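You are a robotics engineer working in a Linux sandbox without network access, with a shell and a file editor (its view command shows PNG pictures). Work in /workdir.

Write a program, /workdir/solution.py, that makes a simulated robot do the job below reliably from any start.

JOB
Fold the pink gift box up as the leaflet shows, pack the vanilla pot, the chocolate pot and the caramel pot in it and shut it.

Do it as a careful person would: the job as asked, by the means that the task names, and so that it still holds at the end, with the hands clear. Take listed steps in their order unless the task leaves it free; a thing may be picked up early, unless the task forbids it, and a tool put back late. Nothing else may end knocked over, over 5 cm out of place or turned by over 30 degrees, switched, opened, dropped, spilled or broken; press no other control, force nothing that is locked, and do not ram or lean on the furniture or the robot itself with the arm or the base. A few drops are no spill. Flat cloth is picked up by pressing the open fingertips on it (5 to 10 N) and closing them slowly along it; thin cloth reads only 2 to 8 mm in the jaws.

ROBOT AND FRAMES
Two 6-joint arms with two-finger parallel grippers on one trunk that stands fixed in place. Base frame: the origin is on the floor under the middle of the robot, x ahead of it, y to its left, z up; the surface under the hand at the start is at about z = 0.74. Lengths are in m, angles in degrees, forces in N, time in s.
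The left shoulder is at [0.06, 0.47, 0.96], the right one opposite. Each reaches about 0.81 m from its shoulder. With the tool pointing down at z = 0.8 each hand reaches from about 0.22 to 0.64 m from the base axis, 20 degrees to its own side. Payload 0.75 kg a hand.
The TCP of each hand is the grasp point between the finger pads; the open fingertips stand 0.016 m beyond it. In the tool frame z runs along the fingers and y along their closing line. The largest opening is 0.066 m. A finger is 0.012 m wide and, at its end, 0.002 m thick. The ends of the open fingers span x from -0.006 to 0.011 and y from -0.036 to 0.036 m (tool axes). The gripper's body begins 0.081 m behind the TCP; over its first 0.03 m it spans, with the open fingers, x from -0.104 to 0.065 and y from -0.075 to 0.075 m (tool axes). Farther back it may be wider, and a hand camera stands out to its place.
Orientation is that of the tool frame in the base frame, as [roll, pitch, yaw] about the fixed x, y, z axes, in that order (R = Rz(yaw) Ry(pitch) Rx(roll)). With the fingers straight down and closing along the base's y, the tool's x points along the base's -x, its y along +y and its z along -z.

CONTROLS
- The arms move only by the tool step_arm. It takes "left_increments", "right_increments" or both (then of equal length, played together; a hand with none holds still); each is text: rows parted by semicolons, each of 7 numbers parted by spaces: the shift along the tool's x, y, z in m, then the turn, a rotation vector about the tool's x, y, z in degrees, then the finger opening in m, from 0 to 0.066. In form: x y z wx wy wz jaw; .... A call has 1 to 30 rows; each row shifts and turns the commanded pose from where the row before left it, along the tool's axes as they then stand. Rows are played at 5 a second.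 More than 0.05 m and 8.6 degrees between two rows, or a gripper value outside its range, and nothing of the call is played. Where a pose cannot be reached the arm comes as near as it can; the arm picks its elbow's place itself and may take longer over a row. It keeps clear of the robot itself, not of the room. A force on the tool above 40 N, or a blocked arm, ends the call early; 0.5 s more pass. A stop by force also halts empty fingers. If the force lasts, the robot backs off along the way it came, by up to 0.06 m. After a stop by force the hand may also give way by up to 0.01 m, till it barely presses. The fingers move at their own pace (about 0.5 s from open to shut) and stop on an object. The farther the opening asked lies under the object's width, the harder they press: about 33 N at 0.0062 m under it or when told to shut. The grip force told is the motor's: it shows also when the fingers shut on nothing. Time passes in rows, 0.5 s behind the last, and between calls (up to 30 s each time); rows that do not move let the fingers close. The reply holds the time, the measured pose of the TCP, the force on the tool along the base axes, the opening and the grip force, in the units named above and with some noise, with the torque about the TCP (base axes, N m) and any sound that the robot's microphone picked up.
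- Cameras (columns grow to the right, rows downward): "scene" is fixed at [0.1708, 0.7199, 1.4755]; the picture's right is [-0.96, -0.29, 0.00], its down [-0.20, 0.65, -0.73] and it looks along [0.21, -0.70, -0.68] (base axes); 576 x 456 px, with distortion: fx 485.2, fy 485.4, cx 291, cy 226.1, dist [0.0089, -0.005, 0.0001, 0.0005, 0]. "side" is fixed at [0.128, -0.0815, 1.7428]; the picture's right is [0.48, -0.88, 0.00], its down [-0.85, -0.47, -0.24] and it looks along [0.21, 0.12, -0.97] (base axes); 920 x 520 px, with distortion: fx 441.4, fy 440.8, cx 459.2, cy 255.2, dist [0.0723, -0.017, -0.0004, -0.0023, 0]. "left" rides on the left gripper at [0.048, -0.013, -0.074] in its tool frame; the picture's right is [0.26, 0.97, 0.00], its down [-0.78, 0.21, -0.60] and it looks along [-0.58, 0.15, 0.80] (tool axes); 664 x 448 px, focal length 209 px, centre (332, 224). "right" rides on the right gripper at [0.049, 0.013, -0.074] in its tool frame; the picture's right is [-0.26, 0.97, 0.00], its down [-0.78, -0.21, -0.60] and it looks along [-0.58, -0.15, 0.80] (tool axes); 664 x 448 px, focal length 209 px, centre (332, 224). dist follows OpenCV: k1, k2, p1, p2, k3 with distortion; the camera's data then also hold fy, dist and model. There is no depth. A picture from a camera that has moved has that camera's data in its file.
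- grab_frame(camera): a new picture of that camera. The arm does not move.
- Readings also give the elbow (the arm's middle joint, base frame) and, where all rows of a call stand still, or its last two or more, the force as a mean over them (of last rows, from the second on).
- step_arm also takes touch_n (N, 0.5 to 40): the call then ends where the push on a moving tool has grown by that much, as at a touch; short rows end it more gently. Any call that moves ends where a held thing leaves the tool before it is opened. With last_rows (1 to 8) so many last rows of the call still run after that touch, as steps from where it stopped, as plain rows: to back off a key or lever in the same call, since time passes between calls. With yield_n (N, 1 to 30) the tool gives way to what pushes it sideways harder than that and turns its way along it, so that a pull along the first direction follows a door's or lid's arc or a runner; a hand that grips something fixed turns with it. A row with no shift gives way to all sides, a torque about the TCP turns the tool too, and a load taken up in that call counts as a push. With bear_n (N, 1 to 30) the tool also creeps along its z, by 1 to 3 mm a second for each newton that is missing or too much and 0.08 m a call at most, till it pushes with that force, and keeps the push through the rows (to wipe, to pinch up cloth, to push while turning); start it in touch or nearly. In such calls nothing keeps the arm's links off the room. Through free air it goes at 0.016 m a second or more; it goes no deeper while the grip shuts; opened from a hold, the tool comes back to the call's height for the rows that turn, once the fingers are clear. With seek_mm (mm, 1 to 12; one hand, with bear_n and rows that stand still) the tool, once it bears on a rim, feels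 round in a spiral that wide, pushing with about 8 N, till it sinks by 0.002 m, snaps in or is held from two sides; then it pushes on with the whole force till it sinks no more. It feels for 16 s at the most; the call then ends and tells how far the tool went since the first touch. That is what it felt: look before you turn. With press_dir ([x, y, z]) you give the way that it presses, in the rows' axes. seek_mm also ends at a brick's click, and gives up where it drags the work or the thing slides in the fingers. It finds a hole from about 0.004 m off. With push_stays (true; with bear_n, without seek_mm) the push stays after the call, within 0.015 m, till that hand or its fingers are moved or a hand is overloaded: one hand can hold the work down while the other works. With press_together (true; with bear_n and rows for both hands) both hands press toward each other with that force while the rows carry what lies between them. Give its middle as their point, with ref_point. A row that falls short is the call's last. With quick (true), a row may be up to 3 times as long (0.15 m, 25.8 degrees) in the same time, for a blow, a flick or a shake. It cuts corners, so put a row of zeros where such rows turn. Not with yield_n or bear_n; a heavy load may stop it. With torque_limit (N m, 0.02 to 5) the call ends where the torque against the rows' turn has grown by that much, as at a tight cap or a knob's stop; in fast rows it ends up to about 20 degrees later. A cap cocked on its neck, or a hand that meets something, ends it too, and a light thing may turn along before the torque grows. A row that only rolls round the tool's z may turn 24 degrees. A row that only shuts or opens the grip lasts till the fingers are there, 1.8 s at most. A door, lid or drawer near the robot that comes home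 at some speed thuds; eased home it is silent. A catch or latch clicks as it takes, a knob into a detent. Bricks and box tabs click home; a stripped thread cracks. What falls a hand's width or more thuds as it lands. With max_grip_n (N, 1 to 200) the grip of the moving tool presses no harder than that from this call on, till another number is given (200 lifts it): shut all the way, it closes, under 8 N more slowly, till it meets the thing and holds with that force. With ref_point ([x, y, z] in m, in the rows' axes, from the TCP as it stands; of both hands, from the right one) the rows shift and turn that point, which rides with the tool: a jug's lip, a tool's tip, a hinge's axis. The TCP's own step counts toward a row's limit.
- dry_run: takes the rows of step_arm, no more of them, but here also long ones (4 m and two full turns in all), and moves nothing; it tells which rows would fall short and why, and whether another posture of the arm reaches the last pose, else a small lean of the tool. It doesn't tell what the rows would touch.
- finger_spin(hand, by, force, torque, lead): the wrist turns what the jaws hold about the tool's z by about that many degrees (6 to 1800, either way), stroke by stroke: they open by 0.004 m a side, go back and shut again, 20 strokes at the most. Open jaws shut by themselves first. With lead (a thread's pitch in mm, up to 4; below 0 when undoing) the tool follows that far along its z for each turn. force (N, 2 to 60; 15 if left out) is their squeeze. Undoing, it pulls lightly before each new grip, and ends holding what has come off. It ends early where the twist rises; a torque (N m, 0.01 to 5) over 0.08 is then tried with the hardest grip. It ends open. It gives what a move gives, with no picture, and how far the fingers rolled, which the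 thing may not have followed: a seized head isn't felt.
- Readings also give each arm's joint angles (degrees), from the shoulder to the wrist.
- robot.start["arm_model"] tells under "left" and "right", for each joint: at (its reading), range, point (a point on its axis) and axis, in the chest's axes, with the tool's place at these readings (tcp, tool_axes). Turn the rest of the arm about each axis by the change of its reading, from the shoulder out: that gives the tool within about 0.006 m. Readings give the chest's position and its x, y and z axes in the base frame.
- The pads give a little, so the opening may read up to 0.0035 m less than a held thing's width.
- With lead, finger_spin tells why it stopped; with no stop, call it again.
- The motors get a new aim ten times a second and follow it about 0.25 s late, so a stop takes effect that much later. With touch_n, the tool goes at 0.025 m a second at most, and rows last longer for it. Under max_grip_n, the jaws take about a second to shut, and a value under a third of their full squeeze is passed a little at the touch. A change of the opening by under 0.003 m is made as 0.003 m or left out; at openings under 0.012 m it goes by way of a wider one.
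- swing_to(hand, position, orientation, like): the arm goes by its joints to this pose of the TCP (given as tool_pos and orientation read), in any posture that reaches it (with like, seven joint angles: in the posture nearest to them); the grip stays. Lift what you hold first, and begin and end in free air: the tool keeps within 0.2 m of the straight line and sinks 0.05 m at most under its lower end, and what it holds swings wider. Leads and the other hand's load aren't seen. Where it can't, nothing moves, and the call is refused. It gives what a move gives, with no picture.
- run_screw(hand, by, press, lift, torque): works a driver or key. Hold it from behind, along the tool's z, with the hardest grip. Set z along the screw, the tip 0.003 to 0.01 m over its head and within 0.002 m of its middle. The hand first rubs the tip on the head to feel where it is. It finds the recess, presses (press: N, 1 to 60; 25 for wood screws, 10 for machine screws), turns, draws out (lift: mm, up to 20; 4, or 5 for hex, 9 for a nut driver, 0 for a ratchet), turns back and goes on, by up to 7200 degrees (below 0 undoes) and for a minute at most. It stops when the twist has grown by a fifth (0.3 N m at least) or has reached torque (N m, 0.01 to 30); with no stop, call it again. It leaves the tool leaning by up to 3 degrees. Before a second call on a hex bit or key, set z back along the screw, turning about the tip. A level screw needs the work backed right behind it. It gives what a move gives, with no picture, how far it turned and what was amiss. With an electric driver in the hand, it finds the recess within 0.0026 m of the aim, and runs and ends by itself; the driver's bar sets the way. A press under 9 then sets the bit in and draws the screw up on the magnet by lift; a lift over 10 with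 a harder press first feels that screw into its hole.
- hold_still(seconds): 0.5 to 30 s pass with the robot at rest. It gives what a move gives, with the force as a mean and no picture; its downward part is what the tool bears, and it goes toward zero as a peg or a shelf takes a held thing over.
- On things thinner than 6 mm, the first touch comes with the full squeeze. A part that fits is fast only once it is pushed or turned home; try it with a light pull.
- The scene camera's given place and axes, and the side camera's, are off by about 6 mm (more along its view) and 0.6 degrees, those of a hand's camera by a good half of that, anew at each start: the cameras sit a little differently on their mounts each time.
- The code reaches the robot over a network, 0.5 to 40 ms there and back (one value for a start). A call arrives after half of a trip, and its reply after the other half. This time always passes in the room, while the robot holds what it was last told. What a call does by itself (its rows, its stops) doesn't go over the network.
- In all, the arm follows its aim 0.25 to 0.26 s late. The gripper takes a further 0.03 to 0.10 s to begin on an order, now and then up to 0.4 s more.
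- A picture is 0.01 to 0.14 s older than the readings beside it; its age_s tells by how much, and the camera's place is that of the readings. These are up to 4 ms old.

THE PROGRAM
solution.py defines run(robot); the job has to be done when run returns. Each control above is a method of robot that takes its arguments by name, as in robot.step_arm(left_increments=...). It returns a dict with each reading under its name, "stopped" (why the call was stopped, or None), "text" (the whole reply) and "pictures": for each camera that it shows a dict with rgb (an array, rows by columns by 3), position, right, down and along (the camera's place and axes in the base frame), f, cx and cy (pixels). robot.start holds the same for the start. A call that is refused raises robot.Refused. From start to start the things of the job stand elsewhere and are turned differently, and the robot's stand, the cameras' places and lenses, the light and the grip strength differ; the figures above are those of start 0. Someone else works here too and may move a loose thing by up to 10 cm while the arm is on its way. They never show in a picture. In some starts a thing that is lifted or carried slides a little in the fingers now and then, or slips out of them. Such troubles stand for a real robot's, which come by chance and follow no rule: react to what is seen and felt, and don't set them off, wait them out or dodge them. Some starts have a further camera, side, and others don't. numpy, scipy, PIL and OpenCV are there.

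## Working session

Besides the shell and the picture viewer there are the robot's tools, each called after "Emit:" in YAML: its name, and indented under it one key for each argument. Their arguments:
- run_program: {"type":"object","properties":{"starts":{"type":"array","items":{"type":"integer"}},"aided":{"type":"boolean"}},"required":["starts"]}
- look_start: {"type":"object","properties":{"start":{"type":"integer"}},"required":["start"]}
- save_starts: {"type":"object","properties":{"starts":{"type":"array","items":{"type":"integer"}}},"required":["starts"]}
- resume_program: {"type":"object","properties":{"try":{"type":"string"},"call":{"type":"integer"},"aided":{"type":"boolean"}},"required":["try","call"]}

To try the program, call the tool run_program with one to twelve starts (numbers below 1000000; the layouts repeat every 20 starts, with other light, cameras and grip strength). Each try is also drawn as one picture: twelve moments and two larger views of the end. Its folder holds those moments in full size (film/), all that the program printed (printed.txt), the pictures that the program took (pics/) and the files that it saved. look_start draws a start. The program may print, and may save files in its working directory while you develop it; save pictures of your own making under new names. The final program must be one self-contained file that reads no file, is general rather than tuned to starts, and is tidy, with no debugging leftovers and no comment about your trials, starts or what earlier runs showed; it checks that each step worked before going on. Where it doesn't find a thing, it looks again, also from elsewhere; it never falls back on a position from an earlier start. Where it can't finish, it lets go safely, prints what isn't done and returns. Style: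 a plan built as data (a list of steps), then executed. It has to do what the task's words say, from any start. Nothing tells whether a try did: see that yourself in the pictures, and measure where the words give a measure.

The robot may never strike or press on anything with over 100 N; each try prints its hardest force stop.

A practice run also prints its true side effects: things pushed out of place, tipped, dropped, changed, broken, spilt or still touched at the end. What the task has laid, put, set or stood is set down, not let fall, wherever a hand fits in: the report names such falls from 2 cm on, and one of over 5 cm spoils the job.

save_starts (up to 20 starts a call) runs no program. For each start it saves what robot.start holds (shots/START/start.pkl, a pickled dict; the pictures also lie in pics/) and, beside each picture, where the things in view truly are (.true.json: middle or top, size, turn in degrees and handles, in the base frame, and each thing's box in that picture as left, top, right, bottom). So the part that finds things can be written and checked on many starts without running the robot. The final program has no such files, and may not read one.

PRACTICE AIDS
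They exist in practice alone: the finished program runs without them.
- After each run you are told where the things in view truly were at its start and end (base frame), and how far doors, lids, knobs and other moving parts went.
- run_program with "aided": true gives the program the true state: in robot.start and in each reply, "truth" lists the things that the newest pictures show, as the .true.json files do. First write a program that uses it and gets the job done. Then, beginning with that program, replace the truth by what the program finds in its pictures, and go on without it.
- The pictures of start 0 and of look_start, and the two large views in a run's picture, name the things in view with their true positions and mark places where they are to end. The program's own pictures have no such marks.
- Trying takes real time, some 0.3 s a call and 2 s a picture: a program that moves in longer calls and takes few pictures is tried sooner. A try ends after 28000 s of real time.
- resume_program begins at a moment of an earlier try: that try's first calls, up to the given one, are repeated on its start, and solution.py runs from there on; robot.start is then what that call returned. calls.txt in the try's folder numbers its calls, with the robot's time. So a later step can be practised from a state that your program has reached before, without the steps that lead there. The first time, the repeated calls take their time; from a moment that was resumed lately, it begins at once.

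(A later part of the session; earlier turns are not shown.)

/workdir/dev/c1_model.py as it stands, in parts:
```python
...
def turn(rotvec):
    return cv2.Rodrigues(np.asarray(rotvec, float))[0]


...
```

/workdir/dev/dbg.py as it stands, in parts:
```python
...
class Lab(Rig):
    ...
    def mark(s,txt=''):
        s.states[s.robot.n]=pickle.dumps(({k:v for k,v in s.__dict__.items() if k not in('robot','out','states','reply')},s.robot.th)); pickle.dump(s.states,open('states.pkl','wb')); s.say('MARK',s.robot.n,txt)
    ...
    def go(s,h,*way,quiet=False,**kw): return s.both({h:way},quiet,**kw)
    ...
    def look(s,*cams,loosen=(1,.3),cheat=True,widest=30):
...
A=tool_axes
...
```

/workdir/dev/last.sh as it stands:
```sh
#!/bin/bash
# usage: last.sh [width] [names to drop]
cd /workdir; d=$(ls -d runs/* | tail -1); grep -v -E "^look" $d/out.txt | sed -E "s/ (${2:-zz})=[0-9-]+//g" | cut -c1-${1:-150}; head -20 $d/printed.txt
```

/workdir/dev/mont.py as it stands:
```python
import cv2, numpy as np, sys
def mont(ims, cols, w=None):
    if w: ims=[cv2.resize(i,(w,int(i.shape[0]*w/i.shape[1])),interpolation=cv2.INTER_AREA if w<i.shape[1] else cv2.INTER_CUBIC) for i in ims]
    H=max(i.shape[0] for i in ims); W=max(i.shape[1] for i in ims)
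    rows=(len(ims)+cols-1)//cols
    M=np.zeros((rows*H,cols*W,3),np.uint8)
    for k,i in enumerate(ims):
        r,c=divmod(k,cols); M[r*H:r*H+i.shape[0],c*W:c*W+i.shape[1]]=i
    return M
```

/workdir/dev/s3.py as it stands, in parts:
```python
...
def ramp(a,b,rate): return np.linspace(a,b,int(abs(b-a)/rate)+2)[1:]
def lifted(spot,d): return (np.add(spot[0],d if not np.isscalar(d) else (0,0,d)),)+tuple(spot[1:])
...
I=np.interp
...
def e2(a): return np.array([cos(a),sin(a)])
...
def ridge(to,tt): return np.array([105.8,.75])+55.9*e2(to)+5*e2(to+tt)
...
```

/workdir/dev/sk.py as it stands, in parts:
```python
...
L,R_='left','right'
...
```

```bash
cd /workdir; cat dev/c2_vision.py; sed -n 1,40p dev/sk.py; cat dev/show.py
```

```text
from c1_model import *


# ---------------------------------------------------------------- seeing

class Picture:
    """One camera picture, with the arms' state at that moment."""

    def __init__(self, camera, data, joints, jaws):
        self.camera, self.rgb, self.joints, self.jaws = camera, data["rgb"], joints, jaws
        axes = Rotation.from_matrix(np.c_[data["right"], data["down"], data["along"]]).as_matrix()
        self.told = frame(data["position"], axes)
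        self.focal = np.array([data["f"], data.get("fy", data["f"])])
        self.centre = np.array([data["cx"], data["cy"]]) - 0.5
        self.lens = data.get("dist", np.zeros(5))
        self.size = np.array(self.rgb.shape[1::-1])
        red, green, blue = cv2.split(np.log(cv2.GaussianBlur(self.rgb.astype(np.float32), (0, 0), 0.7) + 8))
        self.light = (red + green + blue) / 3
        self.hue = cv2.merge([red - green, blue - green])
        self.pink = self.pinkness()

    def pinkness(self):
        """0 to 1 for each pixel, scaled to the card's colour in this picture."""
        magenta, blue = self.hue.sum(2), self.hue[..., 1]
        sure = (magenta > 0.25) & (blue > 0.03) & (self.hue[..., 0] > 0.1) & (self.light > 4.2)
        level = np.median(magenta[sure]) if sure.sum() > 200 else 0.45
        return np.clip((magenta + 0.1) / (0.85 * level + 0.1), 0, 1).astype(np.float32)

    def project(self, pose, points):
        local = apply(inv(pose), points)
        depth = local[..., 2]
        x, y = np.moveaxis(np.clip(local[..., :2] / np.maximum(depth, 1e-3)[..., None], -30, 30), -1, 0)
        k1, k2, p1, p2, _ = self.lens
        r2 = np.minimum(x * x + y * y, 2.5)
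        gain = 1 + k1 * r2 + k2 * r2 * r2
        bent = np.stack([x * gain + 2 * p1 * x * y + p2 * (r2 + 2 * x * x),
                         y * gain + 2 * p2 * x * y + p1 * (r2 + 2 * y * y)], -1)
        return bent * self.focal + self.centre, depth

    def ray(self, pose, pixels):
        matrix = np.array([[self.focal[0], 0, self.centre[0]], [0, self.focal[1], self.centre[1]], [0, 0, 1]])
        flat = cv2.undistortPoints(np.array(pixels, float).reshape(-1, 1, 2), matrix, np.array(self.lens, float))
        return np.c_[flat[:, 0], np.ones(len(flat))] @ pose[:3, :3].T

    def fill(self, mask, pose, points, value=1):
        """Paint the convex hull of the points, cut off in front of the lens."""
        depth = apply(inv(pose), points)[:, 2] - 0.008
        ahead, behind = depth > 0, depth <= 0
        if ahead.any():
            share = depth[ahead][:, None] / (depth[ahead][:, None] - depth[behind])
            cuts = points[ahead][:, None] + share[..., None] * (points[behind] - points[ahead][:, None])
            pixels = self.project(pose, np.vstack([points[ahead], cuts.reshape(-1, 3)]))[0]
            cv2.fillConvexPoly(mask, cv2.convexHull(np.round(pixels).astype(np.int32)), value)


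def sample(image, pixels, outside=0.0):
    pixels = np.asarray(pixels, np.float32)
    shape = pixels.shape[:-1]
    pixels = pixels.reshape(shape[0], -1, 2)
    values = cv2.remap(image, pixels, None, cv2.INTER_LINEAR, borderMode=cv2.BORDER_CONSTANT, borderValue=outside)
    return values.reshape(shape + image.shape[2:])


def strongest(score, offsets, window):
    """Sub-pixel place and height of the best peak in each row, near ones preferred."""
    rows = np.arange(len(score))[:, None]
    near = np.exp(-0.5 * (offsets / (0.7 * window[:, None])) ** 2) * (np.abs(offsets) <= window[:, None])
    best = (score * near).argmax(1)[:, None]
    around = np.clip(best + np.arange(-3, 4), 0, len(offsets) - 1)
    peak = score[rows, around].max(1)
    weight = np.maximum(score[rows, around] - 0.5 * peak[:, None], 0) + 1e-9
    return (weight * offsets[around]).sum(1) / weight.sum(1), peak


class Tracker:
    """One Gaussian estimate of the box's place and folds, the joints' offsets and the cameras' mounts."""
    BOX, FOLDS = np.arange(6), np.arange(6, 22)
    OFFSETS = {"left": np.arange(22, 28), "right": np.arange(28, 34)}
    PLAY = {"left": np.arange(34, 40), "right": np.arange(40, 46)}
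    MOUNT = {name: np.arange(46, 52) + 6 * i for i, name in enumerate(("left", "right", "scene", "side"))}
    PLAY_SPREAD = np.r_[[0.6 * MM] * 3, np.radians([0.15] * 3)]

    def __init__(self, chains):
        self.chains, self.pots = chains, []
        self.x, spread = np.zeros(70), np.full(70, 1e-4)
        self.x[2], spread[2] = TABLE_Z, 1 * MM
        for hand in HANDS:
            spread[self.OFFSETS[hand]] = np.radians([0.9, 0.6, 0.9, 1.8, 2.0, 2.0])
            spread[self.PLAY[hand]] = self.PLAY_SPREAD
            spread[self.MOUNT[hand]] = np.r_[[3.5 * MM] * 3, np.radians([0.25] * 3)]
        for name in ("scene", "side"):
            spread[self.MOUNT[name]] = np.r_[5 * MM, 5 * MM, 12 * MM, np.radians([0.5] * 3)]
        self.cov = np.diag(spread ** 2)

    # ---- what is believed

    def box(self):
        return frame(self.x[:3], turn((0, 0, self.x[5])) @ turn((self.x[3], self.x[4], 0)))

    def desk(self):
        """The box's frame as it would lie flat on the table."""
        return frame(self.x[:3], turn((0, 0, self.x[5])))

    def poses(self):
        return panel_poses(self.box(), self.x[self.FOLDS])

    def angle(self, name):
        return np.degrees(self.x[5 + INDEX[name]])

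    def doubt(self, name):
        return np.degrees(np.sqrt(self.cov[5 + INDEX[name], 5 + INDEX[name]]))

    def tool(self, hand, joints):
        return self.chains[hand].forward(joints + self.x[self.OFFSETS[hand]])[0] @ nudge(self.x[self.PLAY[hand]])

    def eye(self, picture):
        name = picture.camera
        if name not in HANDS:
            return picture.told @ nudge(self.x[self.MOUNT[name]])
        mount = inv(self.chains[name].forward(picture.joints[name])[0]) @ picture.told
        return self.tool(name, picture.joints[name]) @ mount @ nudge(self.x[self.MOUNT[name]])

    # ---- changing the belief by hand

    def reset(self, indices, spread, values=None):
        self.cov[indices, :] = self.cov[:, indices] = 0
        self.cov[indices, indices] = np.square(spread)
        if values is not None:
            self.x[indices] = values

    def expect(self, name, angle, spread):
        self.reset(5 + INDEX[name], np.radians(spread), np.radians(angle))

    def loosen(self, shift_mm, turn_deg):
        self.cov[[0, 1, 5], [0, 1, 5]] += np.square([shift_mm * MM, shift_mm * MM, np.radians(turn_deg)])

    # ---- measuring

    def clear_view(self, picture):
        """1 where neither an arm nor a pot can be in the picture."""
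        eye, mask = self.eye(picture), np.zeros(picture.size[::-1], np.uint8)
        for hand in HANDS:
            tool, jaw = self.tool(hand, picture.joints[hand]), (0, picture.jaws[hand] / 2, 0)
            parts = [(part + jaw) * (1, s, 1) for part in (FINGER, CARRIAGE) for s in (-1, 1)]
            for part in parts + (BODY[:1] if hand == picture.camera else BODY):
                picture.fill(mask, eye, apply(tool, part))
            if hand != picture.camera:
                points = self.chains[hand].forward(picture.joints[hand] + self.x[self.OFFSETS[hand]])[1]
                cube = corners(*[(-0.033, 0.033)] * 3)
                for a, b in ((1, 2), (2, 4), (4, 5)):
                    picture.fill(mask, eye, np.vstack([points[a] + cube, points[b] + cube]))
        for pot in self.pots:
            picture.fill(mask, eye, pot)
        return (1 - cv2.dilate(mask, np.ones((7, 7), np.uint8))).astype(np.float32)

    def rims_in_view(self, picture, only=None):
        """The visible border points: place, pixel, way across the edge, panel, and whether card lies behind."""
        eye, poses = self.eye(picture), self.poses()
        keep = np.ones(len(RIM_PANEL), bool) if only is None else only[RIM_PANEL]
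        panel, joined, pose = RIM_PANEL[keep], RIM_JOINED[keep], poses[RIM_PANEL[keep]]
        point = np.einsum("nij,nj->ni", pose[:, :3, :3], RIM_POINT[keep]) + pose[:, :3, 3]
        out, normal = np.einsum("nij,nj->ni", pose[:, :3, :3], RIM_OUT[keep]), pose[:, :3, 2]
        sight = unit(eye[:3, 3] - point)
        facing = (sight * normal).sum(1)
        other = poses[joined][:, :3, 2]
        flat = (joined >= 0) & ((normal * other).sum(1) > np.cos(np.radians(25)))
        hollow = (joined >= 0) & (facing > 0) & ((sight * other).sum(1) > 0)
        hits = ray_hits(poses, eye[:3, 3], point - out * MM)
        hits[panel, np.arange(len(panel))] = np.inf
        point = point + np.sign(facing)[:, None] * normal * CARD / 2
        pixel, depth = picture.project(eye, point)
        along = unit(picture.project(eye, point + np.cross(out, normal) * MM)[0] - pixel)
        across = np.c_[along[:, 1], -along[:, 0]]
        across *= np.sign(((picture.project(eye, point + out * MM)[0] - pixel) * across).sum(1))[:, None]
        seen = (~flat & ~hollow & (hits.min(0) > 1) & (np.abs(facing) > 0.05) & (depth > 0.02)
                & (np.abs(pixel - picture.size / 2) < picture.size / 2 - 3).all(1))
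        point, pixel, across, panel, depth = (a[seen] for a in (point, pixel, across, panel, depth))
        if not seen.any():
            return point, pixel, across, panel, np.zeros(0, bool)
        beyond = eye[:3, 3] + picture.ray(eye, pixel + 3 * across) * depth[:, None]
        return point, pixel, across, panel, np.isfinite(ray_hits(poses, eye[:3, 3], beyond).min(0))

    @staticmethod
    def edge_scores(picture, clear, pixel, across, on_card, offsets):
        """How much each place along each search line looks like a border of the card."""
        step = offsets[1] - offsets[0]
        gap = int(round(2.5 / step))
        wide = offsets[0] + step * (np.arange(len(offsets) + gap) - gap / 2)
        line = pixel[:, None] + wide[None, :, None] * across[:, None]
        side = np.c_[across[:, 1], -across[:, 0]][:, None] * 1.5
        pink, light = (sum(sample(image, line + k * side) for k in (-1, 0, 1)) / 3
                       for image in (picture.pink, picture.light))
        free = sample(clear, line) > 0.99
        usable = free[:, gap:] & free[:, :-gap]
        colour = np.maximum(pink[:, :-gap] - pink[:, gap:], 0)
        shade = np.abs(light[:, :-gap] - light[:, gap:]) * (pink[:, :-gap] > 0.55)
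        return np.where(on_card[:, None], np.tanh(shade * 5), colour) * usable, usable

    @staticmethod
    def leverage(picture, eye, point, across):
        """Rows that turn a twist of the point into its shift in pixels across the edge."""
        pixel = picture.project(eye, point)[0]
        slope = np.stack([((picture.project(eye, point + d * 1e-5)[0] - pixel) * across).sum(1) / 1e-5
                          for d in np.eye(3)], 1)
        return np.c_[np.cross(point, slope), slope]

    def box_rows(self, picture, point, across, panel):
        name, eye, poses = picture.camera, self.eye(picture), self.poses()
        lever = self.leverage(picture, eye, point, across)
        rows = np.zeros((len(point), len(self.x)))
        rows[:, :3] = lever[:, 3:]
        rows[:, 3:6] = lever @ twists_of(self.desk())[3:].T
        for i, fold in enumerate(PANELS[1:], 1):
            axis = poses[i][:3, :3] @ fold.axis
            rows[:, 5 + i] = lever @ np.r_[axis, np.cross(apply(poses[i], fold.pivot), axis)] * CARRIES[i, panel]
        rows[:, self.MOUNT[name]] = -lever @ twists_of(eye).T
        if name in HANDS:
            tool, points, axes = self.chains[name].forward(picture.joints[name] + self.x[self.OFFSETS[name]])
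            rows[:, self.OFFSETS[name]] = -lever @ np.c_[axes, np.cross(points, axes)].T
            rows[:, self.PLAY[name]] = -lever @ twists_of(tool).T
        return rows

    def window(self, rows, cov, widest):
        return np.clip(2.5 * np.sqrt(((rows @ cov) * rows).sum(1)), 3, widest)

    def measure_box(self, picture, cov, widest):
        point, pixel, across, panel, on_card = self.rims_in_view(picture)
        if not len(point):
            return np.zeros((0, len(self.x))), np.zeros(0), np.zeros(0), np.zeros(0)
        rows = self.box_rows(picture, point, across, panel)
        window = self.window(rows, cov, widest)
        offsets = np.arange(-np.ceil(window.max()), np.ceil(window.max()) + 0.1, 0.5)
        score, usable = self.edge_scores(picture, picture.clear, pixel, across, on_card, offsets)
        shift, peak = strongest(score, offsets, window)
        open_view = usable[:, len(offsets) // 2]
        weight = (peak > 0.25) * np.where(on_card, 0.5, 1.0) * np.minimum(peak * 2, 1)
        picture.found = (panel[open_view], ((weight > 0) & (np.abs(shift) < 2))[open_view], pixel[open_view])
        return rows, shift, weight, window

    def measure_fingers(self, picture, cov, widest):
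        """The fingers' own edges tell how the hand's camera sits on its mount."""
        hand = picture.camera
        eye, tool = self.eye(picture), self.tool(hand, picture.joints[hand])
        share = np.linspace(0, 1, 10)[:, None]
        jaw = np.array([0, picture.jaws[hand] / 2, 0])
        parts = [(((a + share * (b - a)) + jaw) * (1, s, 1), np.tile((b - a) * (1, s, 1), (10, 1)),
                  np.tile((jaw + (2 * MM, 4 * MM, -8 * MM)) * (1, s, 1), (10, 1)))
                 for a, b in FINGER_EDGES for s in (-1, 1)]
        point, along, core = (np.vstack(column) for column in zip(*parts))
        pixel = picture.project(eye, apply(tool, point))[0]
        along = unit(picture.project(eye, apply(tool, point + along * 0.01))[0] - pixel)
        across = np.c_[along[:, 1], -along[:, 0]]
        across *= np.sign(((pixel - picture.project(eye, apply(tool, core))[0]) * across).sum(1))[:, None]
        rows = np.zeros((len(point), len(self.x)))
        rows[:, self.MOUNT[hand]] = -self.leverage(picture, eye, apply(tool, point), across) @ twists_of(eye).T
        window = self.window(rows, cov, widest)
        offsets = np.arange(-np.ceil(window.max()), np.ceil(window.max()) + 0.1, 0.5)
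        red = cv2.GaussianBlur(picture.rgb[..., 0].astype(np.float32), (0, 0), 0.6)
        inner, outer = (sample(red, pixel[:, None] + (offsets + d)[None, :, None] * across[:, None]) for d in (-1, 1))
        shift, peak = strongest(np.maximum(outer - inner, 0), offsets, window)
        return rows, shift, (peak > 25) * 2.0, window

    def fit(self, pictures, measure, widths):
        """Iterated, outlier-proof update of the belief from the edges that measure finds."""
        prior, cov = self.x.copy(), self.cov.copy()
        scale = np.sqrt(np.diag(cov))
        known = inv(cov / np.outer(scale, scale))
        for widest in widths:
            rows, shift, weight, window = (np.concatenate(c) for c in zip(*(measure(p, cov, widest) for p in pictures)))
            rows, change = rows * scale, np.zeros(len(scale))
            for tightness in (1.0, 0.7, 0.45, 0.3, 0.3, 0.3):
                slack = np.maximum(window * tightness, 0.8)
                trust = weight / (1 + ((shift - rows @ change) / slack) ** 2) ** 2 / (4 * slack ** 2)
                total = known + rows.T @ (rows * trust[:, None])
                change = np.linalg.solve(total, rows.T @ (trust * shift) - known @ ((self.x - prior) / scale))
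            self.x = self.x + change * scale
        self.cov = inv(total) * np.outer(scale, scale)
        self.cov = (self.cov + self.cov.T) / 2

    def seat_camera(self, picture):
        self.fit([picture], self.measure_fingers, (20, 10, 5, 3, 3))

    def update(self, pictures, widest=30):
        for picture in pictures:
            if picture.camera in HANDS:
                self.reset(self.PLAY[picture.camera], self.PLAY_SPREAD, 0)
            picture.clear = self.clear_view(picture)
        widths = [w for w in (45, 45, 30, 30, 20, 20, 12, 12, 7, 5, 3, 3, 3) if w <= widest]
        self.fit(pictures, self.measure_box, widths)
from dbg import *
L,R_='left','right'
cos=lambda a:np.cos(np.radians(a)); sin=lambda a:np.sin(np.radians(a))
UP=np.array([0,0,1.])
def drag(b,x=.343,y=.155,yaw=-90,f=7):
    P={L:([-185,15,0],A(0,0,5)),R_:([185,15,0],A(0,15,10))}
    up=lambda h,w,j=0,f=0:(np.add(P[h][0],(0,0,w)),P[h][1],j,f)
    b.both({h:[up(h,100,66)] for h in P},free=True,quiet=True)
    b.look(L,R_)
    b.both({h:[up(h,15)] for h in P},free=True,quiet=True)
    b.both({h:[up(h,12)] for h in P},free=True,quiet=True)
    b.both({h:[up(h,1.5),up(h,1.5,0,f)] for h in P},step=.006)
    tr=b.tracker; D=tr.desk(); G=frame((x,y,D[2,3]),turn((0,0,np.radians(yaw))))
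    loc={h:inv(D)@b.tip(h) for h in P}
    n=int(distance(D,G,.005,1.5))+1
    def push(h): return unit((G@loc[h]-D@loc[h])[:3,3])*.7*f-UP*f
    b.both({h:[Spot(between(D,G,k/n)@loc[h],0,push(h)) for k in range(0,n+1)]+[Spot(G@loc[h],0,-UP*f)] for h in P})
    a,c=b.tip(L)[:3,3],b.tip(R_)[:3,3]; d=c-a; m=(a+c)/2; yaw=np.arctan2(d[1],d[0]); m=m-turn((0,0,yaw))@(0,.015,0)
    tr.reset([0,1,5],[.003,.003,.03],[m[0],m[1],yaw]); b.say('guess',m*1000,np.degrees(yaw))
    b.both({h:[up(h,1.5),up(h,15),up(h,100,66)] for h in P},quiet=True)
    b.look(L,R_)
def hold(b,h,at,R,f=15):
    b.go(h,([*at,70],R,0),([*at,15],R,0),free=True,quiet=True)
    b.go(h,([*at,1.5],R,0),([*at,1.5],R,0,f),step=.006)
def finger(at,out,yaw,o,z,lean=5,W=66,f=0,lean2=0):
    """the outer finger's inner tip corner at o out from `at`, z up"""
    out=np.array([*out,0.]); y=out*cos(lean)-UP*sin(lean)
    return (np.array([*at,0.])+o*out+z*UP-y*W/2,A(yaw,lean*out[0]+lean2*abs(out[1]),lean*out[1]+lean2*abs(out[0])),W,f)
def pry(b,h,at,out,yaw,ell,th,N=3,lean=4,lean2=0,W=66,gap=4):
    o3=np.array([*out,0.]); S=lambda o,z,f=0:finger(at,out,yaw,o,z,lean,W,f,lean2)
    b.settle(h,S(ell+gap,50)); b.look(h,loosen=(2,1))
    b.settle(h,S(ell+gap,8))
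    b.go(h,S(ell+gap,.2),S(ell+gap,.2,3),step=.004)
    b.go(h,S(ell,.2,-UP*2-o3*(N+2)),S(ell,.2,-UP*1-o3*(N+1)),step=.002)
    for t0 in range(0,th,15):
        b.go(h,*[S(ell*cos(t),.2+ell*sin(t),-N*(o3*cos(t)+UP*sin(t))+1*(UP*cos(t)-o3*sin(t))) for t in range(t0+3,t0+16,3)])
    return S
def stay(b,h,F,jaw=None,n=1,**kw):
    """command = measured + mid band + give(F)"""
    a=b.arms[h]; lo,hi=a.dead_band(a.joints); q=a.joints+(lo+hi)/2+a.give(a.joints,b.F(F))
import sys,glob,cv2,numpy as np,os
sys.path.insert(0,'/workdir/dev')
from mont import mont
# usage: show.py [run|last] cols width idx...
a=sys.argv[1:]; run=sorted(glob.glob('/workdir/runs/*'))[-1] if a[0]=='last' else '/workdir/runs/'+a[0]
fs=sorted(f for f in glob.glob(run+'/pics/*.png') if not os.path.basename(f).startswith('000'))
if len(a)>3:
    if a[3].isalpha(): fs=[f for f in fs if a[3] in f]; a=a[:3]+a[4:]
if len(a)>3: fs=[fs[int(i)] for i in a[3:]]
ims=[]
for f in fs:
    i=cv2.imread(f)
    if 'left' in f or 'right' in f: i=cv2.rotate(i,cv2.ROTATE_180)
    i=np.clip((i/255.)**.8*255,0,255).astype(np.uint8)
    cv2.putText(i,os.path.basename(f)[:-4],(5,20),0,.6,(0,255,0),2); ims.append(i)
cv2.imwrite('/workdir/dev/t.png',mont(ims,int(a[1]),int(a[2]))); print(run,len(fs))
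```

```bash
cd /workdir; dev/last.sh 170 'li|lo|lt|lw|lbe|lfe'; ls runs/065*; ls runs/065*/pics | tail
```

```text
241 r 158,-5,80 e -0.2,1.5,-1.2 F -7,4,-2 j65.6/0 | 344,124,741 -89 t0 rbe=88 rfe=88 ri=79 ro=52 rt=27
244 r 112,-5,45 e 2.0,0.8,-1.8 F 6,-4,2 j0.0/22 | 334,130,741 -95 t0 rbe=89 rfe=88 ri=79 ro=80 rt=27
MARK 245 
246 r 109,-5,59 e -0.7,1.5,-0.1 F 1,-0,-5 j0.0/22 | 330,132,741 -97 t0 rbe=89 rfe=89 ri=79 ro=85 rt=27
247 r 102,-5,62 e -0.4,1.0,0.9 F 7,-3,5 j0.0/22 | 330,133,741 -98 t0 rbe=89 rfe=89 ri=79 ro=83 rt=29
248 r 102,-5,62 e -1.6,1.0,0.3 F 6,-2,6 j0.0/22 | 330,133,741 -98 t0 rbe=89 rfe=89 ri=79 ro=84 rt=38
249 r 101,-5,61 e -0.4,0.9,-0.4 F 7,-1,7 j0.0/22 | 330,133,741 -98 t0 rbe=89 rfe=89 ri=79 ro=83 rt=46
250 r 100,-5,60 e -1.2,0.8,-0.4 F 5,-1,12 j0.0/21 | 330,133,741 -98 t0 rbe=89 rfe=89 ri=76 ro=84 rt=52
251 r 100,-5,58 e 0.1,0.6,-0.8 F 8,-2,18 j0.0/22 | 330,133,741 -98 t0 rbe=89 rfe=89 ri=43 ro=83 rt=74
252 r 99,-5,57 e 0.8,0.6,-1.3 F 7,-2,21 j0.0/22 | 330,133,741 -98 t0 rbe=90 rfe=88 ri=8 ro=82 rt=94
253 r 99,-5,55 e 0.9,0.8,-0.1 F 11,-3,26 j0.0/22 | 330,133,741 -98 t0 rbe=90 rfe=89 ri=11 ro=82 rt=93
330,133,741 -98 t0 rbe=89 rfe=89 ri=10 ro=82 rt=93
256 r 158,-5,70 e -13.9,1.7,-38.1 F -5,1,-4 j0.0/22 | 328,134,741 -99 t0 rbe=87 rfe=80 ri=61 ro=18 rt=65
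MARK 256 
257 r 122,-12,107 e -11.2,0.6,-46.8 F -1,-1,-4 j54.1/1 | 319,141,741 -104 t0 rbe=88 rfe=88 ri=49 ro=53 rt=54
259 r 122,-12,47 e -25.0,9.5,-11.1 F 6,-0,18 j55.4/4 | 318,151,741 -108 t0 rbe=108 rfe=107 ri=79 ro=54 rt=39
260 r 86,-12,64 e -17.2,3.8,-30.8 F 19,-1,20 j55.8/6 | 319,166,741 -110 t0 rbe=165 rfe=166 ri=86 ro=69 rt=30
261 r 92,-12,54 e -40.2,3.4,-20.4 F 16,-2,22 j54.1/24 | 325,181,741 -111 t0 B=92 rbe=166 rfe=167 ri=105 ro=71 rt=9
STOP stopped in row 1 (right hand): the force on the tool passed its limit at 41 N (the readings are from after the
262 r 88,-12,48 e -46.0,3.1,-12.7 F -4,1,1 j49.3/11 | 330,194,741 -113 t0 B=92 rbe=167 rfe=167 ri=96 ro=70 rt=19
264 r 88,-12,41 e -8.0,0.7,11.7 F 6,-1,8 j39.8/2 | 324,180,741 -113 t0 rbe=103 rfe=105 ri=78 ro=62 rt=38
265 r 90,-12,35 e -9.8,0.2,20.8 F 6,-1,15 j35.0/0 | 324,180,741 -113 t0 rbe=102 rfe=94 ri=77 ro=60 rt=40
266 r 94,-12,28 e -14.4,0.4,27.7 F -6,-2,24 j28.6/0 | 324,180,741 -113 t0 rbe=100 rfe=87 ri=76 ro=58 rt=40
267 r 96,-12,23 e -19.0,0.6,32.5 F -2,-1,25 j24.1/2 | 324,180,741 -113 t0 rbe=98 rfe=85 ri=76 ro=57 rt=40
268 r 100,-12,20 e -23.0,0.3,35.3 F -16,1,26 j17.3/4 | 324,180,741 -113 t0 rbe=98 rfe=85 ri=74 ro=54 rt=44
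269 r 102,-12,19 e -18.1,-1.4,33.4 F -1,-2,24 j10.5/1 | 324,180,741 -113 t0 rbe=98 rfe=84 ri=54 ro=41 rt=66
270 r 103,-12,18 e -1.3,1.1,0.9 F -2,-1,3 j0.0/20 | 325,180,741 -112 t0 rbe=98 rfe=86 ri=91 rt=62
271 r 103,-12,18 e 0.4,1.5,-0.3 F 11,-1,3 j0.0/20 | 325,180,741 -112 t0 B=92 rbe=98 rfe=86 ri=93 rt=61
MARK 271 
272 r 103,-12,16 e 5.3,1.0,-11.0 F 5,-1,6 j0.0/20 | 325,180,741 -112 t0 B=92 rbe=98 rfe=86 ri=119 rt=64
273 r 123,-12,105 e 1.1,2.4,-0.5 F -0,1,-5 j56.1/0 | 325,180,741 -112 t0 B=92 F=86 ri=54 rt=34
calls.txt
film
film.png
joints.txt
out.txt
ov_242_right.png
ov_245_right.png
ov_255_right.png
ov_258_right.png
ov_274_right.png
pics
printed.txt
solution.py
states.pkl
297_right.json
297_right.png
300_right.json
300_right.png
311_right.json
311_right.png
314_right.json
314_right.png
331_right.json
331_right.png
```

```bash
cd /workdir; ls runs/065*/pics | wc -l; ls runs/065*/pics | tail -20 | tr '\n' ' '; python dev/show.py last 2 1300 -4 -3 -2 -1; cat runs/065*/calls.txt | tail -5 | cut -c1-200; ls /workdir /workdir/shots/0
```

```text
10
297_right.json 297_right.png 300_right.json 300_right.png 311_right.json 311_right.png 314_right.json 314_right.png 331_right.json 331_right.png /workdir/runs/065_start6 4
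270 581.4 s step_arm
271 582.1 s step_arm
272 583.0 s step_arm
273 585.4 s step_arm
274 585.5 s grab_frame
/workdir:
dev
pics
runs
shots
solution.py
start0

/workdir/shots/0:
pics
start.pkl
```

View /workdir/dev/t.png

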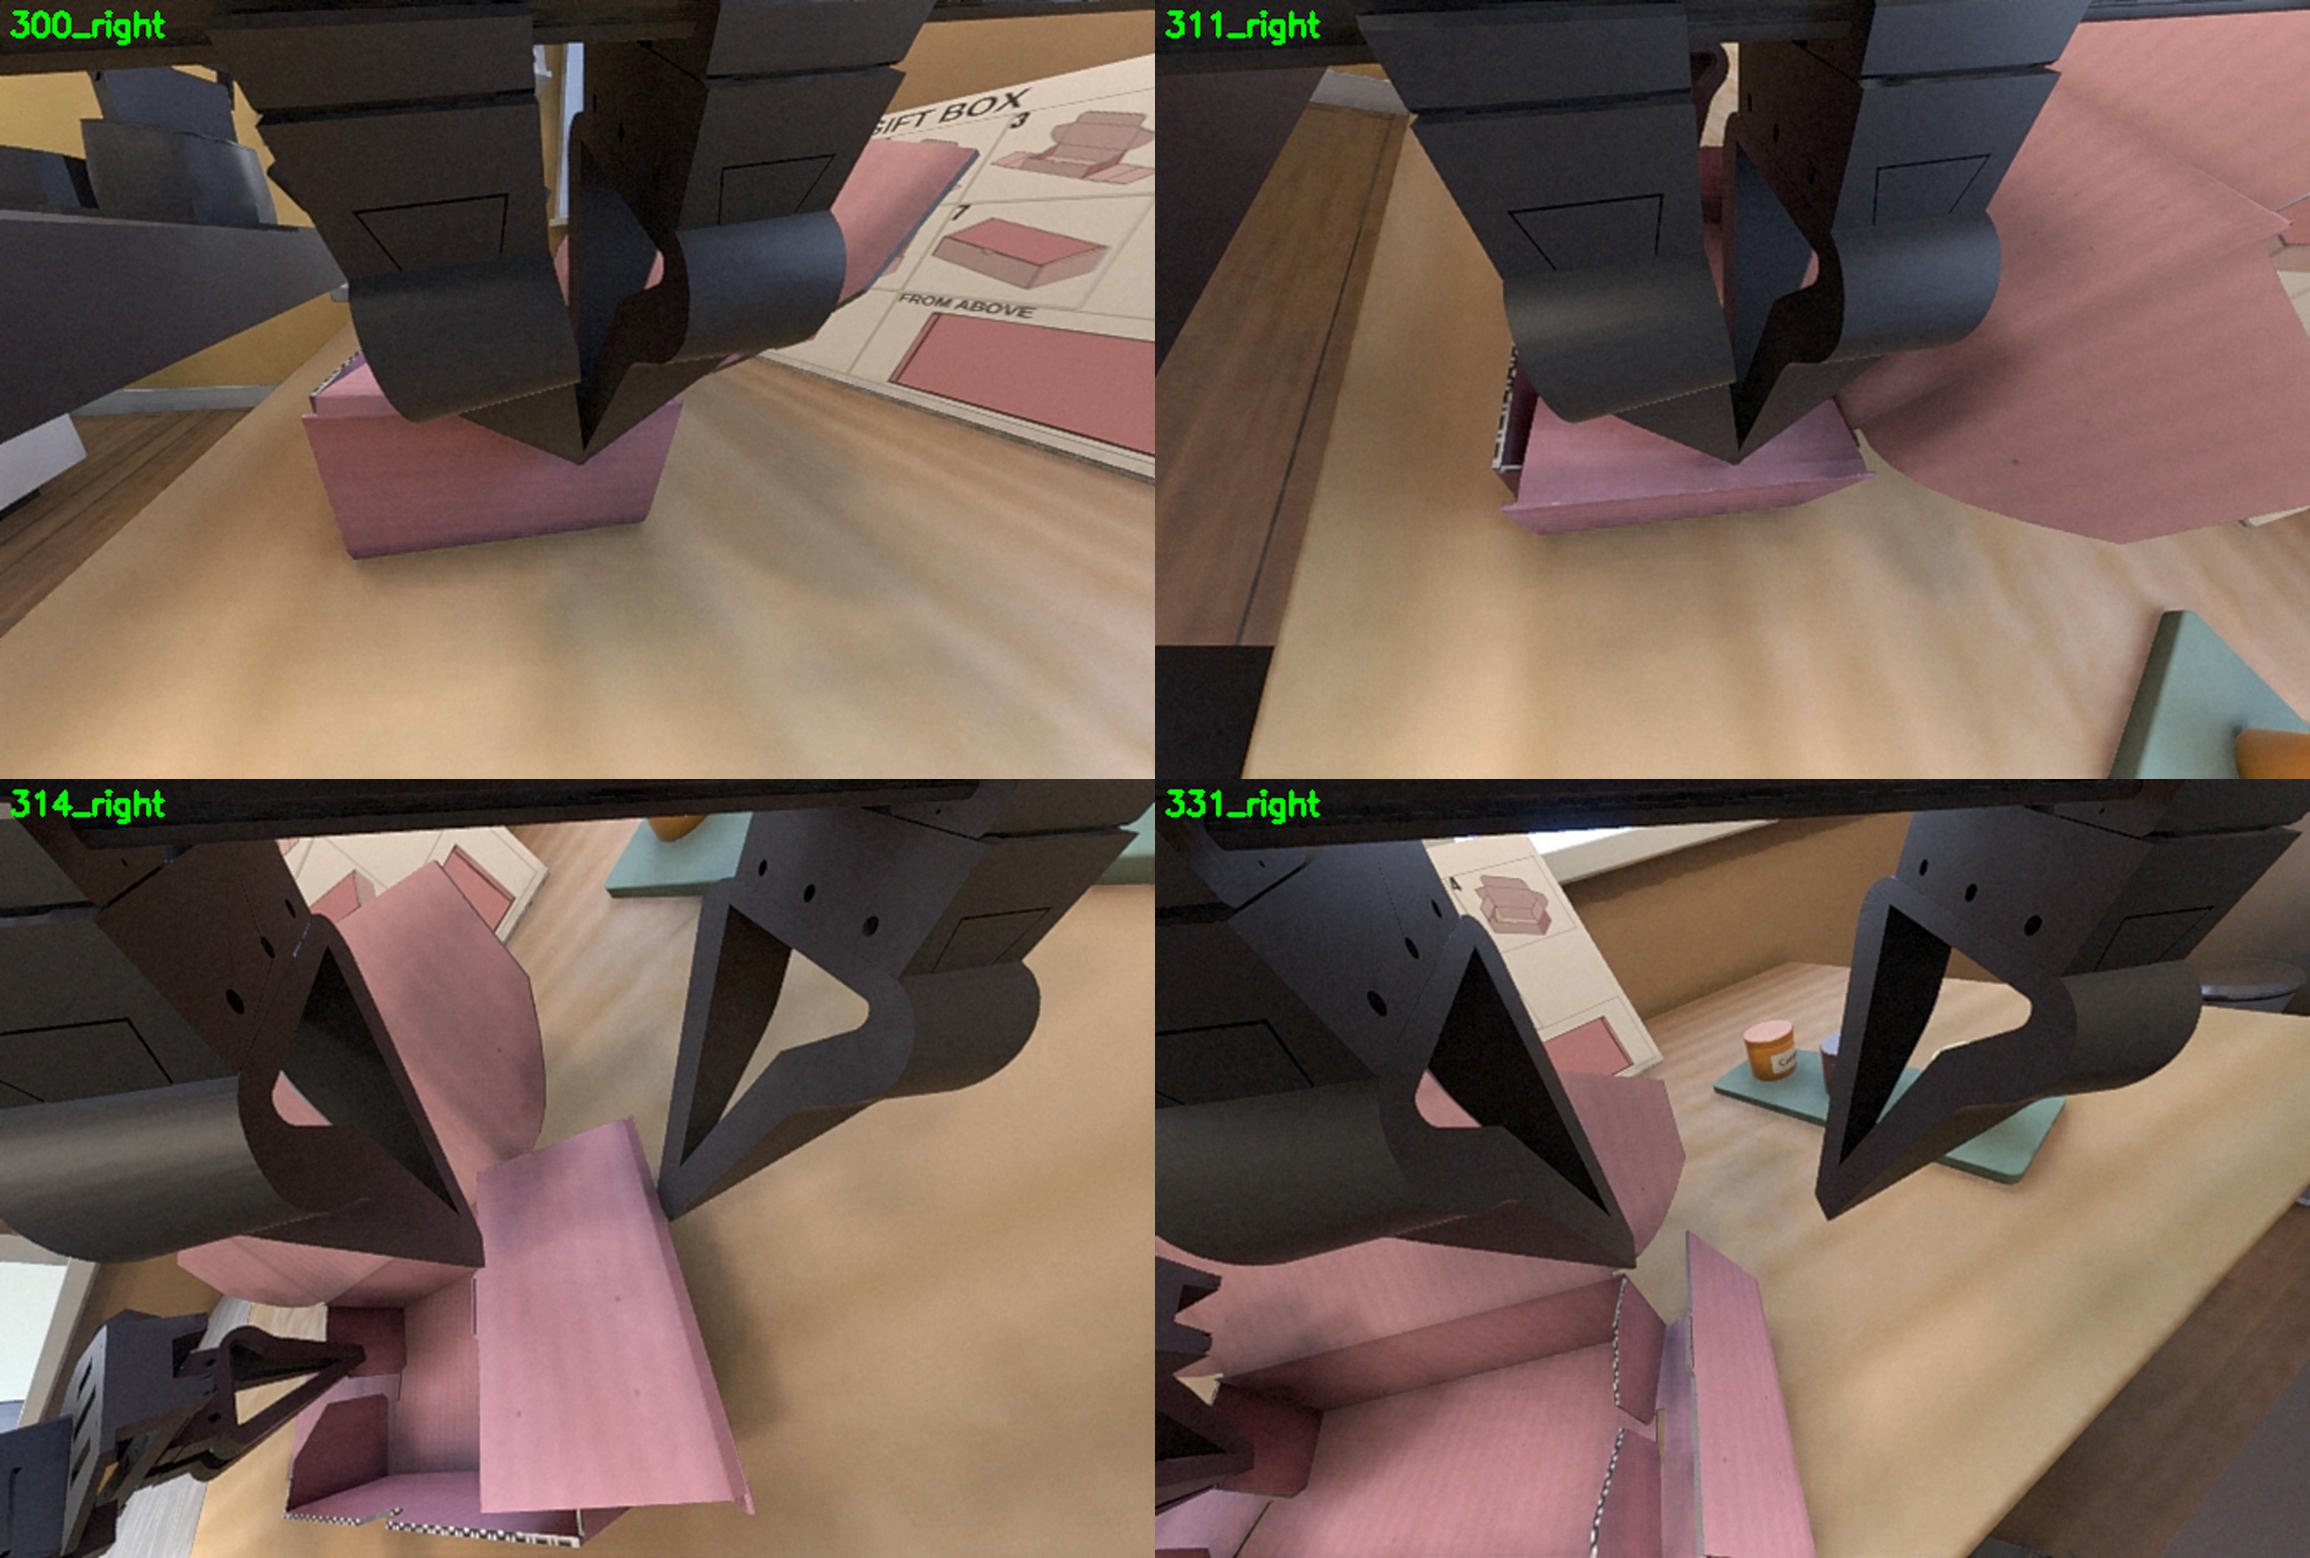

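View /workdir/start0/pics/000_scene.png

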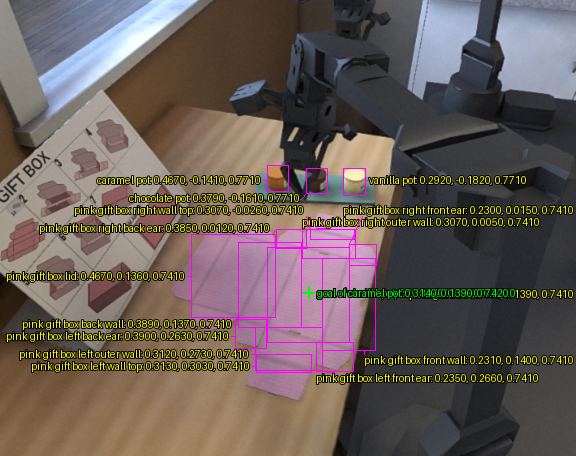

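```bash
cd /workdir; cat >> dev/s3.py <<'E'
def pinch_spot(h,tip,W,lean,jaw=None,f=0,fi=0,v=0):
    k=SIDE[h]; lv=I(lean,[0,30],[-8,3]) if h==L else I(lean,[0,20,44],[-18,-8,2])
    p=np.array(tip)-W/2*e2(-lean)
    return (np.array([k*p[0],v,p[1]]),turn((0,k*np.radians(lean),0))@A(0,0,lv),W if jaw is None else jaw,np.array([-k*fi,0,-f]))
def ridge_gap(tip,tt,lean): return (np.array(tip)-ridge(90,tt))@e2(-lean)+.75
def ridge_roll(b,h,to=52,lean=46,r=42,f=10,grip=200,v=0):
    S=lambda *a,**k:pinch_spot(h,*a,v=v,**k)
    O=lambda to,g=0:S(np.array([105.8,.75])+r*e2(to)+(1+g)*e2(to-90),54,lean)
    b.go(h,lifted(O(to,10),60),far=True,free=True); b.look(h,loosen=(2,1))
    b.go(h,O(to,10),free=True)
    b.go(h,*[O(t) for t in ramp(to,90,8)],step=.006,free=True)
    b.look(h,loosen=(2,2)); b.mark()
    tip=np.array([106.3,r+.75])
    b.go(h,*[S(tip,W,lean) for W in ramp(54,ridge_gap(tip,30,lean),6)],free=True,max_grip_n=grip)
    b.go(h,S(tip,ridge_gap(tip,45,lean),lean,f=f/2))
    b.go(h,*[S(tip,ridge_gap(tip,70,lean),lean,0,f)]*4)
    for a in (40,33,26,20,14,8,2,-4):
        b.go(h,S(tip,ridge_gap(tip,85,a),a,0,f),swing=2)
    b.mark(); b.look(h)
E
cat > solution.py <<'E'
import sys; sys.path.insert(0,'/workdir/dev')
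from s3 import *
def run(robot):
    b=Lab(robot,('063',240)); h=R_
    ridge_roll(b,h,v=10)
E
```

```text
(no output)
```

Emit:
resume_program:
  try: "063_start6"
  call: 240
  aided: true

```text
start 6: the program ran to its end; ended at 545 s after 17 calls; force stops 0; side effects: gift box left back ear is still touched; gift box right side is still touched; gift box right inner is still touched; picture: runs/066_start6/film.png
truly, at the start (base frame, m): pink gift box middle [0.35, 0.163, 0.741], turned -108.0 degrees; vanilla pot middle [0.341, -0.184, 0.771], turned -87.0 degrees; pink gift box inside top [0.354, 0.161, 0.742], turned -108.0 degrees; chocolate pot middle [0.428, -0.161, 0.771], turned -75.0 degrees; caramel pot middle [0.515, -0.138, 0.771], turned -63.0 degrees; pink gift box front wall middle [0.275, 0.187, 0.741], turned to 0.0 degrees (shut 90.0, open 0.0); pink gift box back wall middle [0.425, 0.138, 0.741], turned to -0.0 degrees (shut 90.0, open 0.0); pink gift box right outer wall middle [0.308, 0.035, 0.741], turned to -0.0 degrees (shut 90.0, open 0.0); pink gift box right front ear middle [0.237, 0.068, 0.741], turned to -0.0 degrees (shut 90.0, open 0.0); pink gift box right back ear middle [0.384, 0.019, 0.741], turned to 0.0 degrees (shut 90.0, open 0.0); pink gift box right wall top middle [0.299, 0.007, 0.741], turned to -0.0 degrees (shut 90.0, open 0.0); pot board middle [0.428, -0.161, 0.745], turned -75.0 degrees; pink gift box right inner wall middle [0.289, -0.022, 0.741], turned to -0.0 degrees (shut 90.0, open 0.0); pink gift box lid middle [0.499, 0.113, 0.741], turned to -0.0 degrees (shut 90.0, open 0.0); pink gift box left outer wall middle [0.392, 0.29, 0.741], turned to -0.0 degrees (shut 90.0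, open 0.0); pink gift box right lid wing middle [0.463, 0.001, 0.741], turned to 0.0 degrees (shut 90.0, open 0.0)
truly, at the end (base frame, m): pink gift box middle [0.344, 0.126, 0.741], turned -90.0 degrees; vanilla pot middle [0.341, -0.184, 0.771], turned -87.0 degrees; pink gift box inside top [0.348, 0.126, 0.742], turned -90.0 degrees; chocolate pot middle [0.428, -0.161, 0.771], turned -75.0 degrees; caramel pot middle [0.515, -0.138, 0.771], turned -63.0 degrees; pink gift box right wall top middle [0.344, 0.023, 0.798], turned to 51.7 degrees (shut 90.0, open 0.0); pink gift box left back ear middle [0.371, 0.23, 0.767], turned to 88.7 degrees (shut 90.0, open 0.0); pink gift box right inner wall middle [0.344, 0.025, 0.773], turned to 127.6 degrees (shut 90.0, open 0.0); pink gift box right outer wall middle [0.344, 0.02, 0.769], turned to 90.5 degrees (shut 90.0, open 0.0); pink gift box right back ear middle [0.372, 0.023, 0.767], turned to 90.0 degrees (shut 90.0, open 0.0); pink gift box left front ear middle [0.313, 0.232, 0.769], turned to 83.7 degrees (shut 90.0, open 0.0); pink gift box left outer wall middle [0.343, 0.26, 0.742], turned to 0.7 degrees (shut 90.0, open 0.0); pink gift box right front ear middle [0.314, 0.022, 0.769], turned to 90.0 degrees (shut 90.0, open 0.0); pink gift box left wall top middle [0.343, 0.29, 0.742], turned to 0.7 degrees (shut 90.0, open 0.0); pink gift box right lid wing middle [0.421, 0.008, 0.84], turned to 0.1 degrees (shut 90.0, open 0.0); pink gift box left lid wing middle [0.416, 0.244, 0.843], turned to 11.9 degrees (shut 90.0, open 0.0)
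truly, parts that move: pink gift box front wall turns from 90 (shut) to 0 (open) degrees: 0 at the start, 0 to 0 on the way, 0 at the end; pink gift box back wall turns from 90 (shut) to 0 (open) degrees: -0 at the start, -0 to -0 on the way, -0 at the end; pink gift box right outer wall turns from 90 (shut) to 0 (open) degrees: -0 at the start, -0 to 90.5 on the way, 90.5 at the end; pink gift box right front ear turns from 90 (shut) to 0 (open) degrees: -0 at the start, -0 to 90.1 on the way, 90 at the end; pink gift box right back ear turns from 90 (shut) to 0 (open) degrees: 0 at the start, 0 to 90.2 on the way, 90 at the end; pink gift box right wall top turns from 90 (shut) to 0 (open) degrees: -0 at the start, -23.2 to 53.1 on the way, 51.7 at the end; pink gift box right inner wall turns from 90 (shut) to 0 (open) degrees: -0 at the start, -0 to 157.3 on the way, 127.6 at the end; pink gift box lid turns from 90 (shut) to 0 (open) degrees: -0 at the start, -0 to -0 on the way, -0 at the end
```

```bash
cd /workdir; dev/last.sh 170 'li|lo|lt|lw|lbe|lfe'
```

```text
241 r 122,10,106 e 0.6,1.9,-1.8 F -6,6,-2 j55.8/0 | 344,124,741 -89 t0 rbe=88 ri=79 ro=52 rt=27
243 r 122,10,46 e 0.1,2.7,0.2 F 5,-4,2 j55.8/0 | 344,124,741 -89 t0 rbe=88 rfe=88 ri=79 ro=52 rt=27
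244 r 88,10,62 e 2.5,1.6,-1.4 F 7,-5,2 j55.8/0 | 345,124,741 -89 t0 rbe=89 rfe=89 ri=79 ro=84 rt=27
MARK 245 
246 r 101,10,48 e 0.3,1.8,-1.3 F -2,2,3 j16.0/1 | 345,127,741 -89 t0 rbe=89 rfe=89 ri=105 ro=86 rt=31
247 r 101,10,49 e 2.0,-0.7,-1.9 F 2,-2,7 j16.7/3 | 344,126,741 -90 t0 rbe=89 rfe=89 ri=105 ro=86 rt=31
248 r 101,10,48 e -0.1,-0.4,0.3 F 4,-3,19 j10.2/28 | 344,126,741 -90 t0 rbe=90 rfe=90 ri=157 ro=90 rt=-23
249 r 101,10,47 e -0.0,-0.4,1.5 F 0,-0,6 j8.8/28 | 344,126,741 -90 t0 rbe=90 rfe=90 ri=154 ro=90 rt=-14
250 r 101,10,46 e 0.1,-0.7,2.4 F 2,-2,7 j7.8/28 | 344,126,741 -90 t0 rbe=90 rfe=90 ri=149 ro=90 rt=-4
251 r 101,10,45 e 0.2,0.0,3.1 F 7,-3,21 j7.1/28 | 344,126,741 -90 t0 rbe=90 rfe=90 ri=144 ro=90 rt=8
252 r 101,10,45 e -0.2,-0.0,3.8 F 11,-6,19 j6.5/28 | 344,126,741 -90 t0 rbe=90 rfe=90 ri=141 ro=90 rt=17
253 r 102,10,44 e -0.1,0.1,4.1 F 8,-5,18 j6.1/29 | 344,126,741 -90 t0 rbe=90 rfe=90 ri=137 ro=90 rt=26
254 r 102,10,43 e -0.8,0.4,4.6 F 5,-4,17 j5.4/27 | 344,126,741 -90 t0 rbe=90 rfe=90 ri=134 ro=90 rt=34
255 r 103,10,43 e -0.9,0.2,5.1 F 5,-3,16 j5.1/28 | 344,126,741 -90 t0 rbe=90 rfe=90 ri=131 ro=90 rt=43
256 r 104,10,43 e -0.8,0.4,4.8 F 8,-4,17 j4.8/28 | 344,126,741 -90 t0 rbe=90 rfe=90 ri=128 ro=90 rt=52
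MARK 256 
```

```bash
cd /workdir; cat >> dev/s3.py <<'E'
def ridge_press(b,h,lean=56,r=48,f=22,v=10):
    S=lambda *a,**k:pinch_spot(h,*a,v=v,**k)
    tip=np.array([105.8,r+.75]); W=ridge_gap(tip,30,lean)+1
    b.go(h,S(tip+(0,-2),50,lean),free=True)
    b.go(h,*[S(tip,w,lean) for w in ramp(50,W,6)],S(tip,W,lean),free=True)
    for d,g in ((2,2),(3,5),(4,9),(5,13),(6,17),(7,f)):
        b.go(h,S(tip-(0,d),W,lean,f=g),step=.002)
    b.mark()
E
cat > solution.py <<'E'
import sys; sys.path.insert(0,'/workdir/dev')
from s3 import *
def run(robot):
    b=Lab(robot,('066',245)); h=R_
    ridge_press(b,h)
E
```

```text
(no output)
```

Emit:
resume_program:
  try: "066_start6"
  call: 245
  aided: true

```text
start 6: the program ran to its end; ended at 538 s after 8 calls; force stops 0; side effects: gift box left back ear is still touched; gift box right inner is still touched; picture: runs/067_start6/film.png
truly, at the start (base frame, m): pink gift box middle [0.35, 0.163, 0.741], turned -108.0 degrees; vanilla pot middle [0.341, -0.184, 0.771], turned -87.0 degrees; pink gift box inside top [0.354, 0.161, 0.742], turned -108.0 degrees; chocolate pot middle [0.428, -0.161, 0.771], turned -75.0 degrees; caramel pot middle [0.515, -0.138, 0.771], turned -63.0 degrees; pink gift box front wall middle [0.275, 0.187, 0.741], turned to 0.0 degrees (shut 90.0, open 0.0); pink gift box back wall middle [0.425, 0.138, 0.741], turned to -0.0 degrees (shut 90.0, open 0.0); pink gift box right outer wall middle [0.308, 0.035, 0.741], turned to -0.0 degrees (shut 90.0, open 0.0); pink gift box right front ear middle [0.237, 0.068, 0.741], turned to -0.0 degrees (shut 90.0, open 0.0); pink gift box right back ear middle [0.384, 0.019, 0.741], turned to 0.0 degrees (shut 90.0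, open 0.0); pink gift box right wall top middle [0.299, 0.007, 0.741], turned to -0.0 degrees (shut 90.0, open 0.0); pot board middle [0.428, -0.161, 0.745], turned -75.0 degrees; pink gift box right inner wall middle [0.289, -0.022, 0.741], turned to -0.0 degrees (shut 90.0, open 0.0); pink gift box lid middle [0.499, 0.113, 0.741], turned to -0.0 degrees (shut 90.0, open 0.0); pink gift box left outer wall middle [0.392, 0.29, 0.741], turned to -0.0 degrees (shut 90.0, open 0.0); pink gift box right lid wing middle [0.463, 0.001, 0.741], turned to 0.0 degrees (shut 90.0, open 0.0)
truly, at the end (base frame, m): pink gift box middle [0.333, 0.133, 0.741], turned -96.0 degrees; vanilla pot middle [0.341, -0.184, 0.771], turned -87.0 degrees; pink gift box inside top [0.336, 0.132, 0.742], turned -96.0 degrees; chocolate pot middle [0.428, -0.161, 0.771], turned -75.0 degrees; caramel pot middle [0.515, -0.138, 0.771], turned -63.0 degrees; pink gift box left back ear middle [0.372, 0.23, 0.767], turned to 95.4 degrees (shut 90.0, open 0.0); pink gift box right back ear middle [0.349, 0.027, 0.767], turned to 89.3 degrees (shut 90.0, open 0.0); pink gift box right wall top middle [0.32, 0.024, 0.798], turned to 61.1 degrees (shut 90.0, open 0.0); pink gift box left front ear middle [0.314, 0.241, 0.769], turned to 83.7 degrees (shut 90.0, open 0.0); pink gift box right outer wall middle [0.32, 0.025, 0.769], turned to 84.4 degrees (shut 90.0, open 0.0); pink gift box right lid wing middle [0.395, 0.007, 0.84], turned to 0.1 degrees (shut 90.0, open 0.0); pink gift box right inner wall middle [0.323, 0.049, 0.785], turned to 66.4 degrees (shut 90.0, open 0.0); pink gift box left outer wall middle [0.347, 0.266, 0.742], turned to 0.8 degrees (shut 90.0, open 0.0); pink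 gift box left wall top middle [0.351, 0.296, 0.743], turned to 0.7 degrees (shut 90.0, open 0.0); pink gift box right front ear middle [0.291, 0.033, 0.769], turned to 88.8 degrees (shut 90.0, open 0.0); pink gift box left lid wing middle [0.418, 0.241, 0.843], turned to 11.9 degrees (shut 90.0, open 0.0)
truly, parts that move: pink gift box front wall turns from 90 (shut) to 0 (open) degrees: 0 at the start, 0 to 0 on the way, 0 at the end; pink gift box back wall turns from 90 (shut) to 0 (open) degrees: -0 at the start, -0 to -0 on the way, -0 at the end; pink gift box right outer wall turns from 90 (shut) to 0 (open) degrees: -0 at the start, -0 to 90.5 on the way, 84.4 at the end; pink gift box right front ear turns from 90 (shut) to 0 (open) degrees: -0 at the start, -0 to 89.9 on the way, 88.8 at the end; pink gift box right back ear turns from 90 (shut) to 0 (open) degrees: 0 at the start, 0 to 89.9 on the way, 89.3 at the end; pink gift box right wall top turns from 90 (shut) to 0 (open) degrees: -0 at the start, -0 to 61.1 on the way, 61.1 at the end; pink gift box right inner wall turns from 90 (shut) to 0 (open) degrees: -0 at the start, -0 to 128.1 on the way, 66.4 at the end; pink gift box lid turns from 90 (shut) to 0 (open) degrees: -0 at the start, -0 to -0 on the way, -0 at the end
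```

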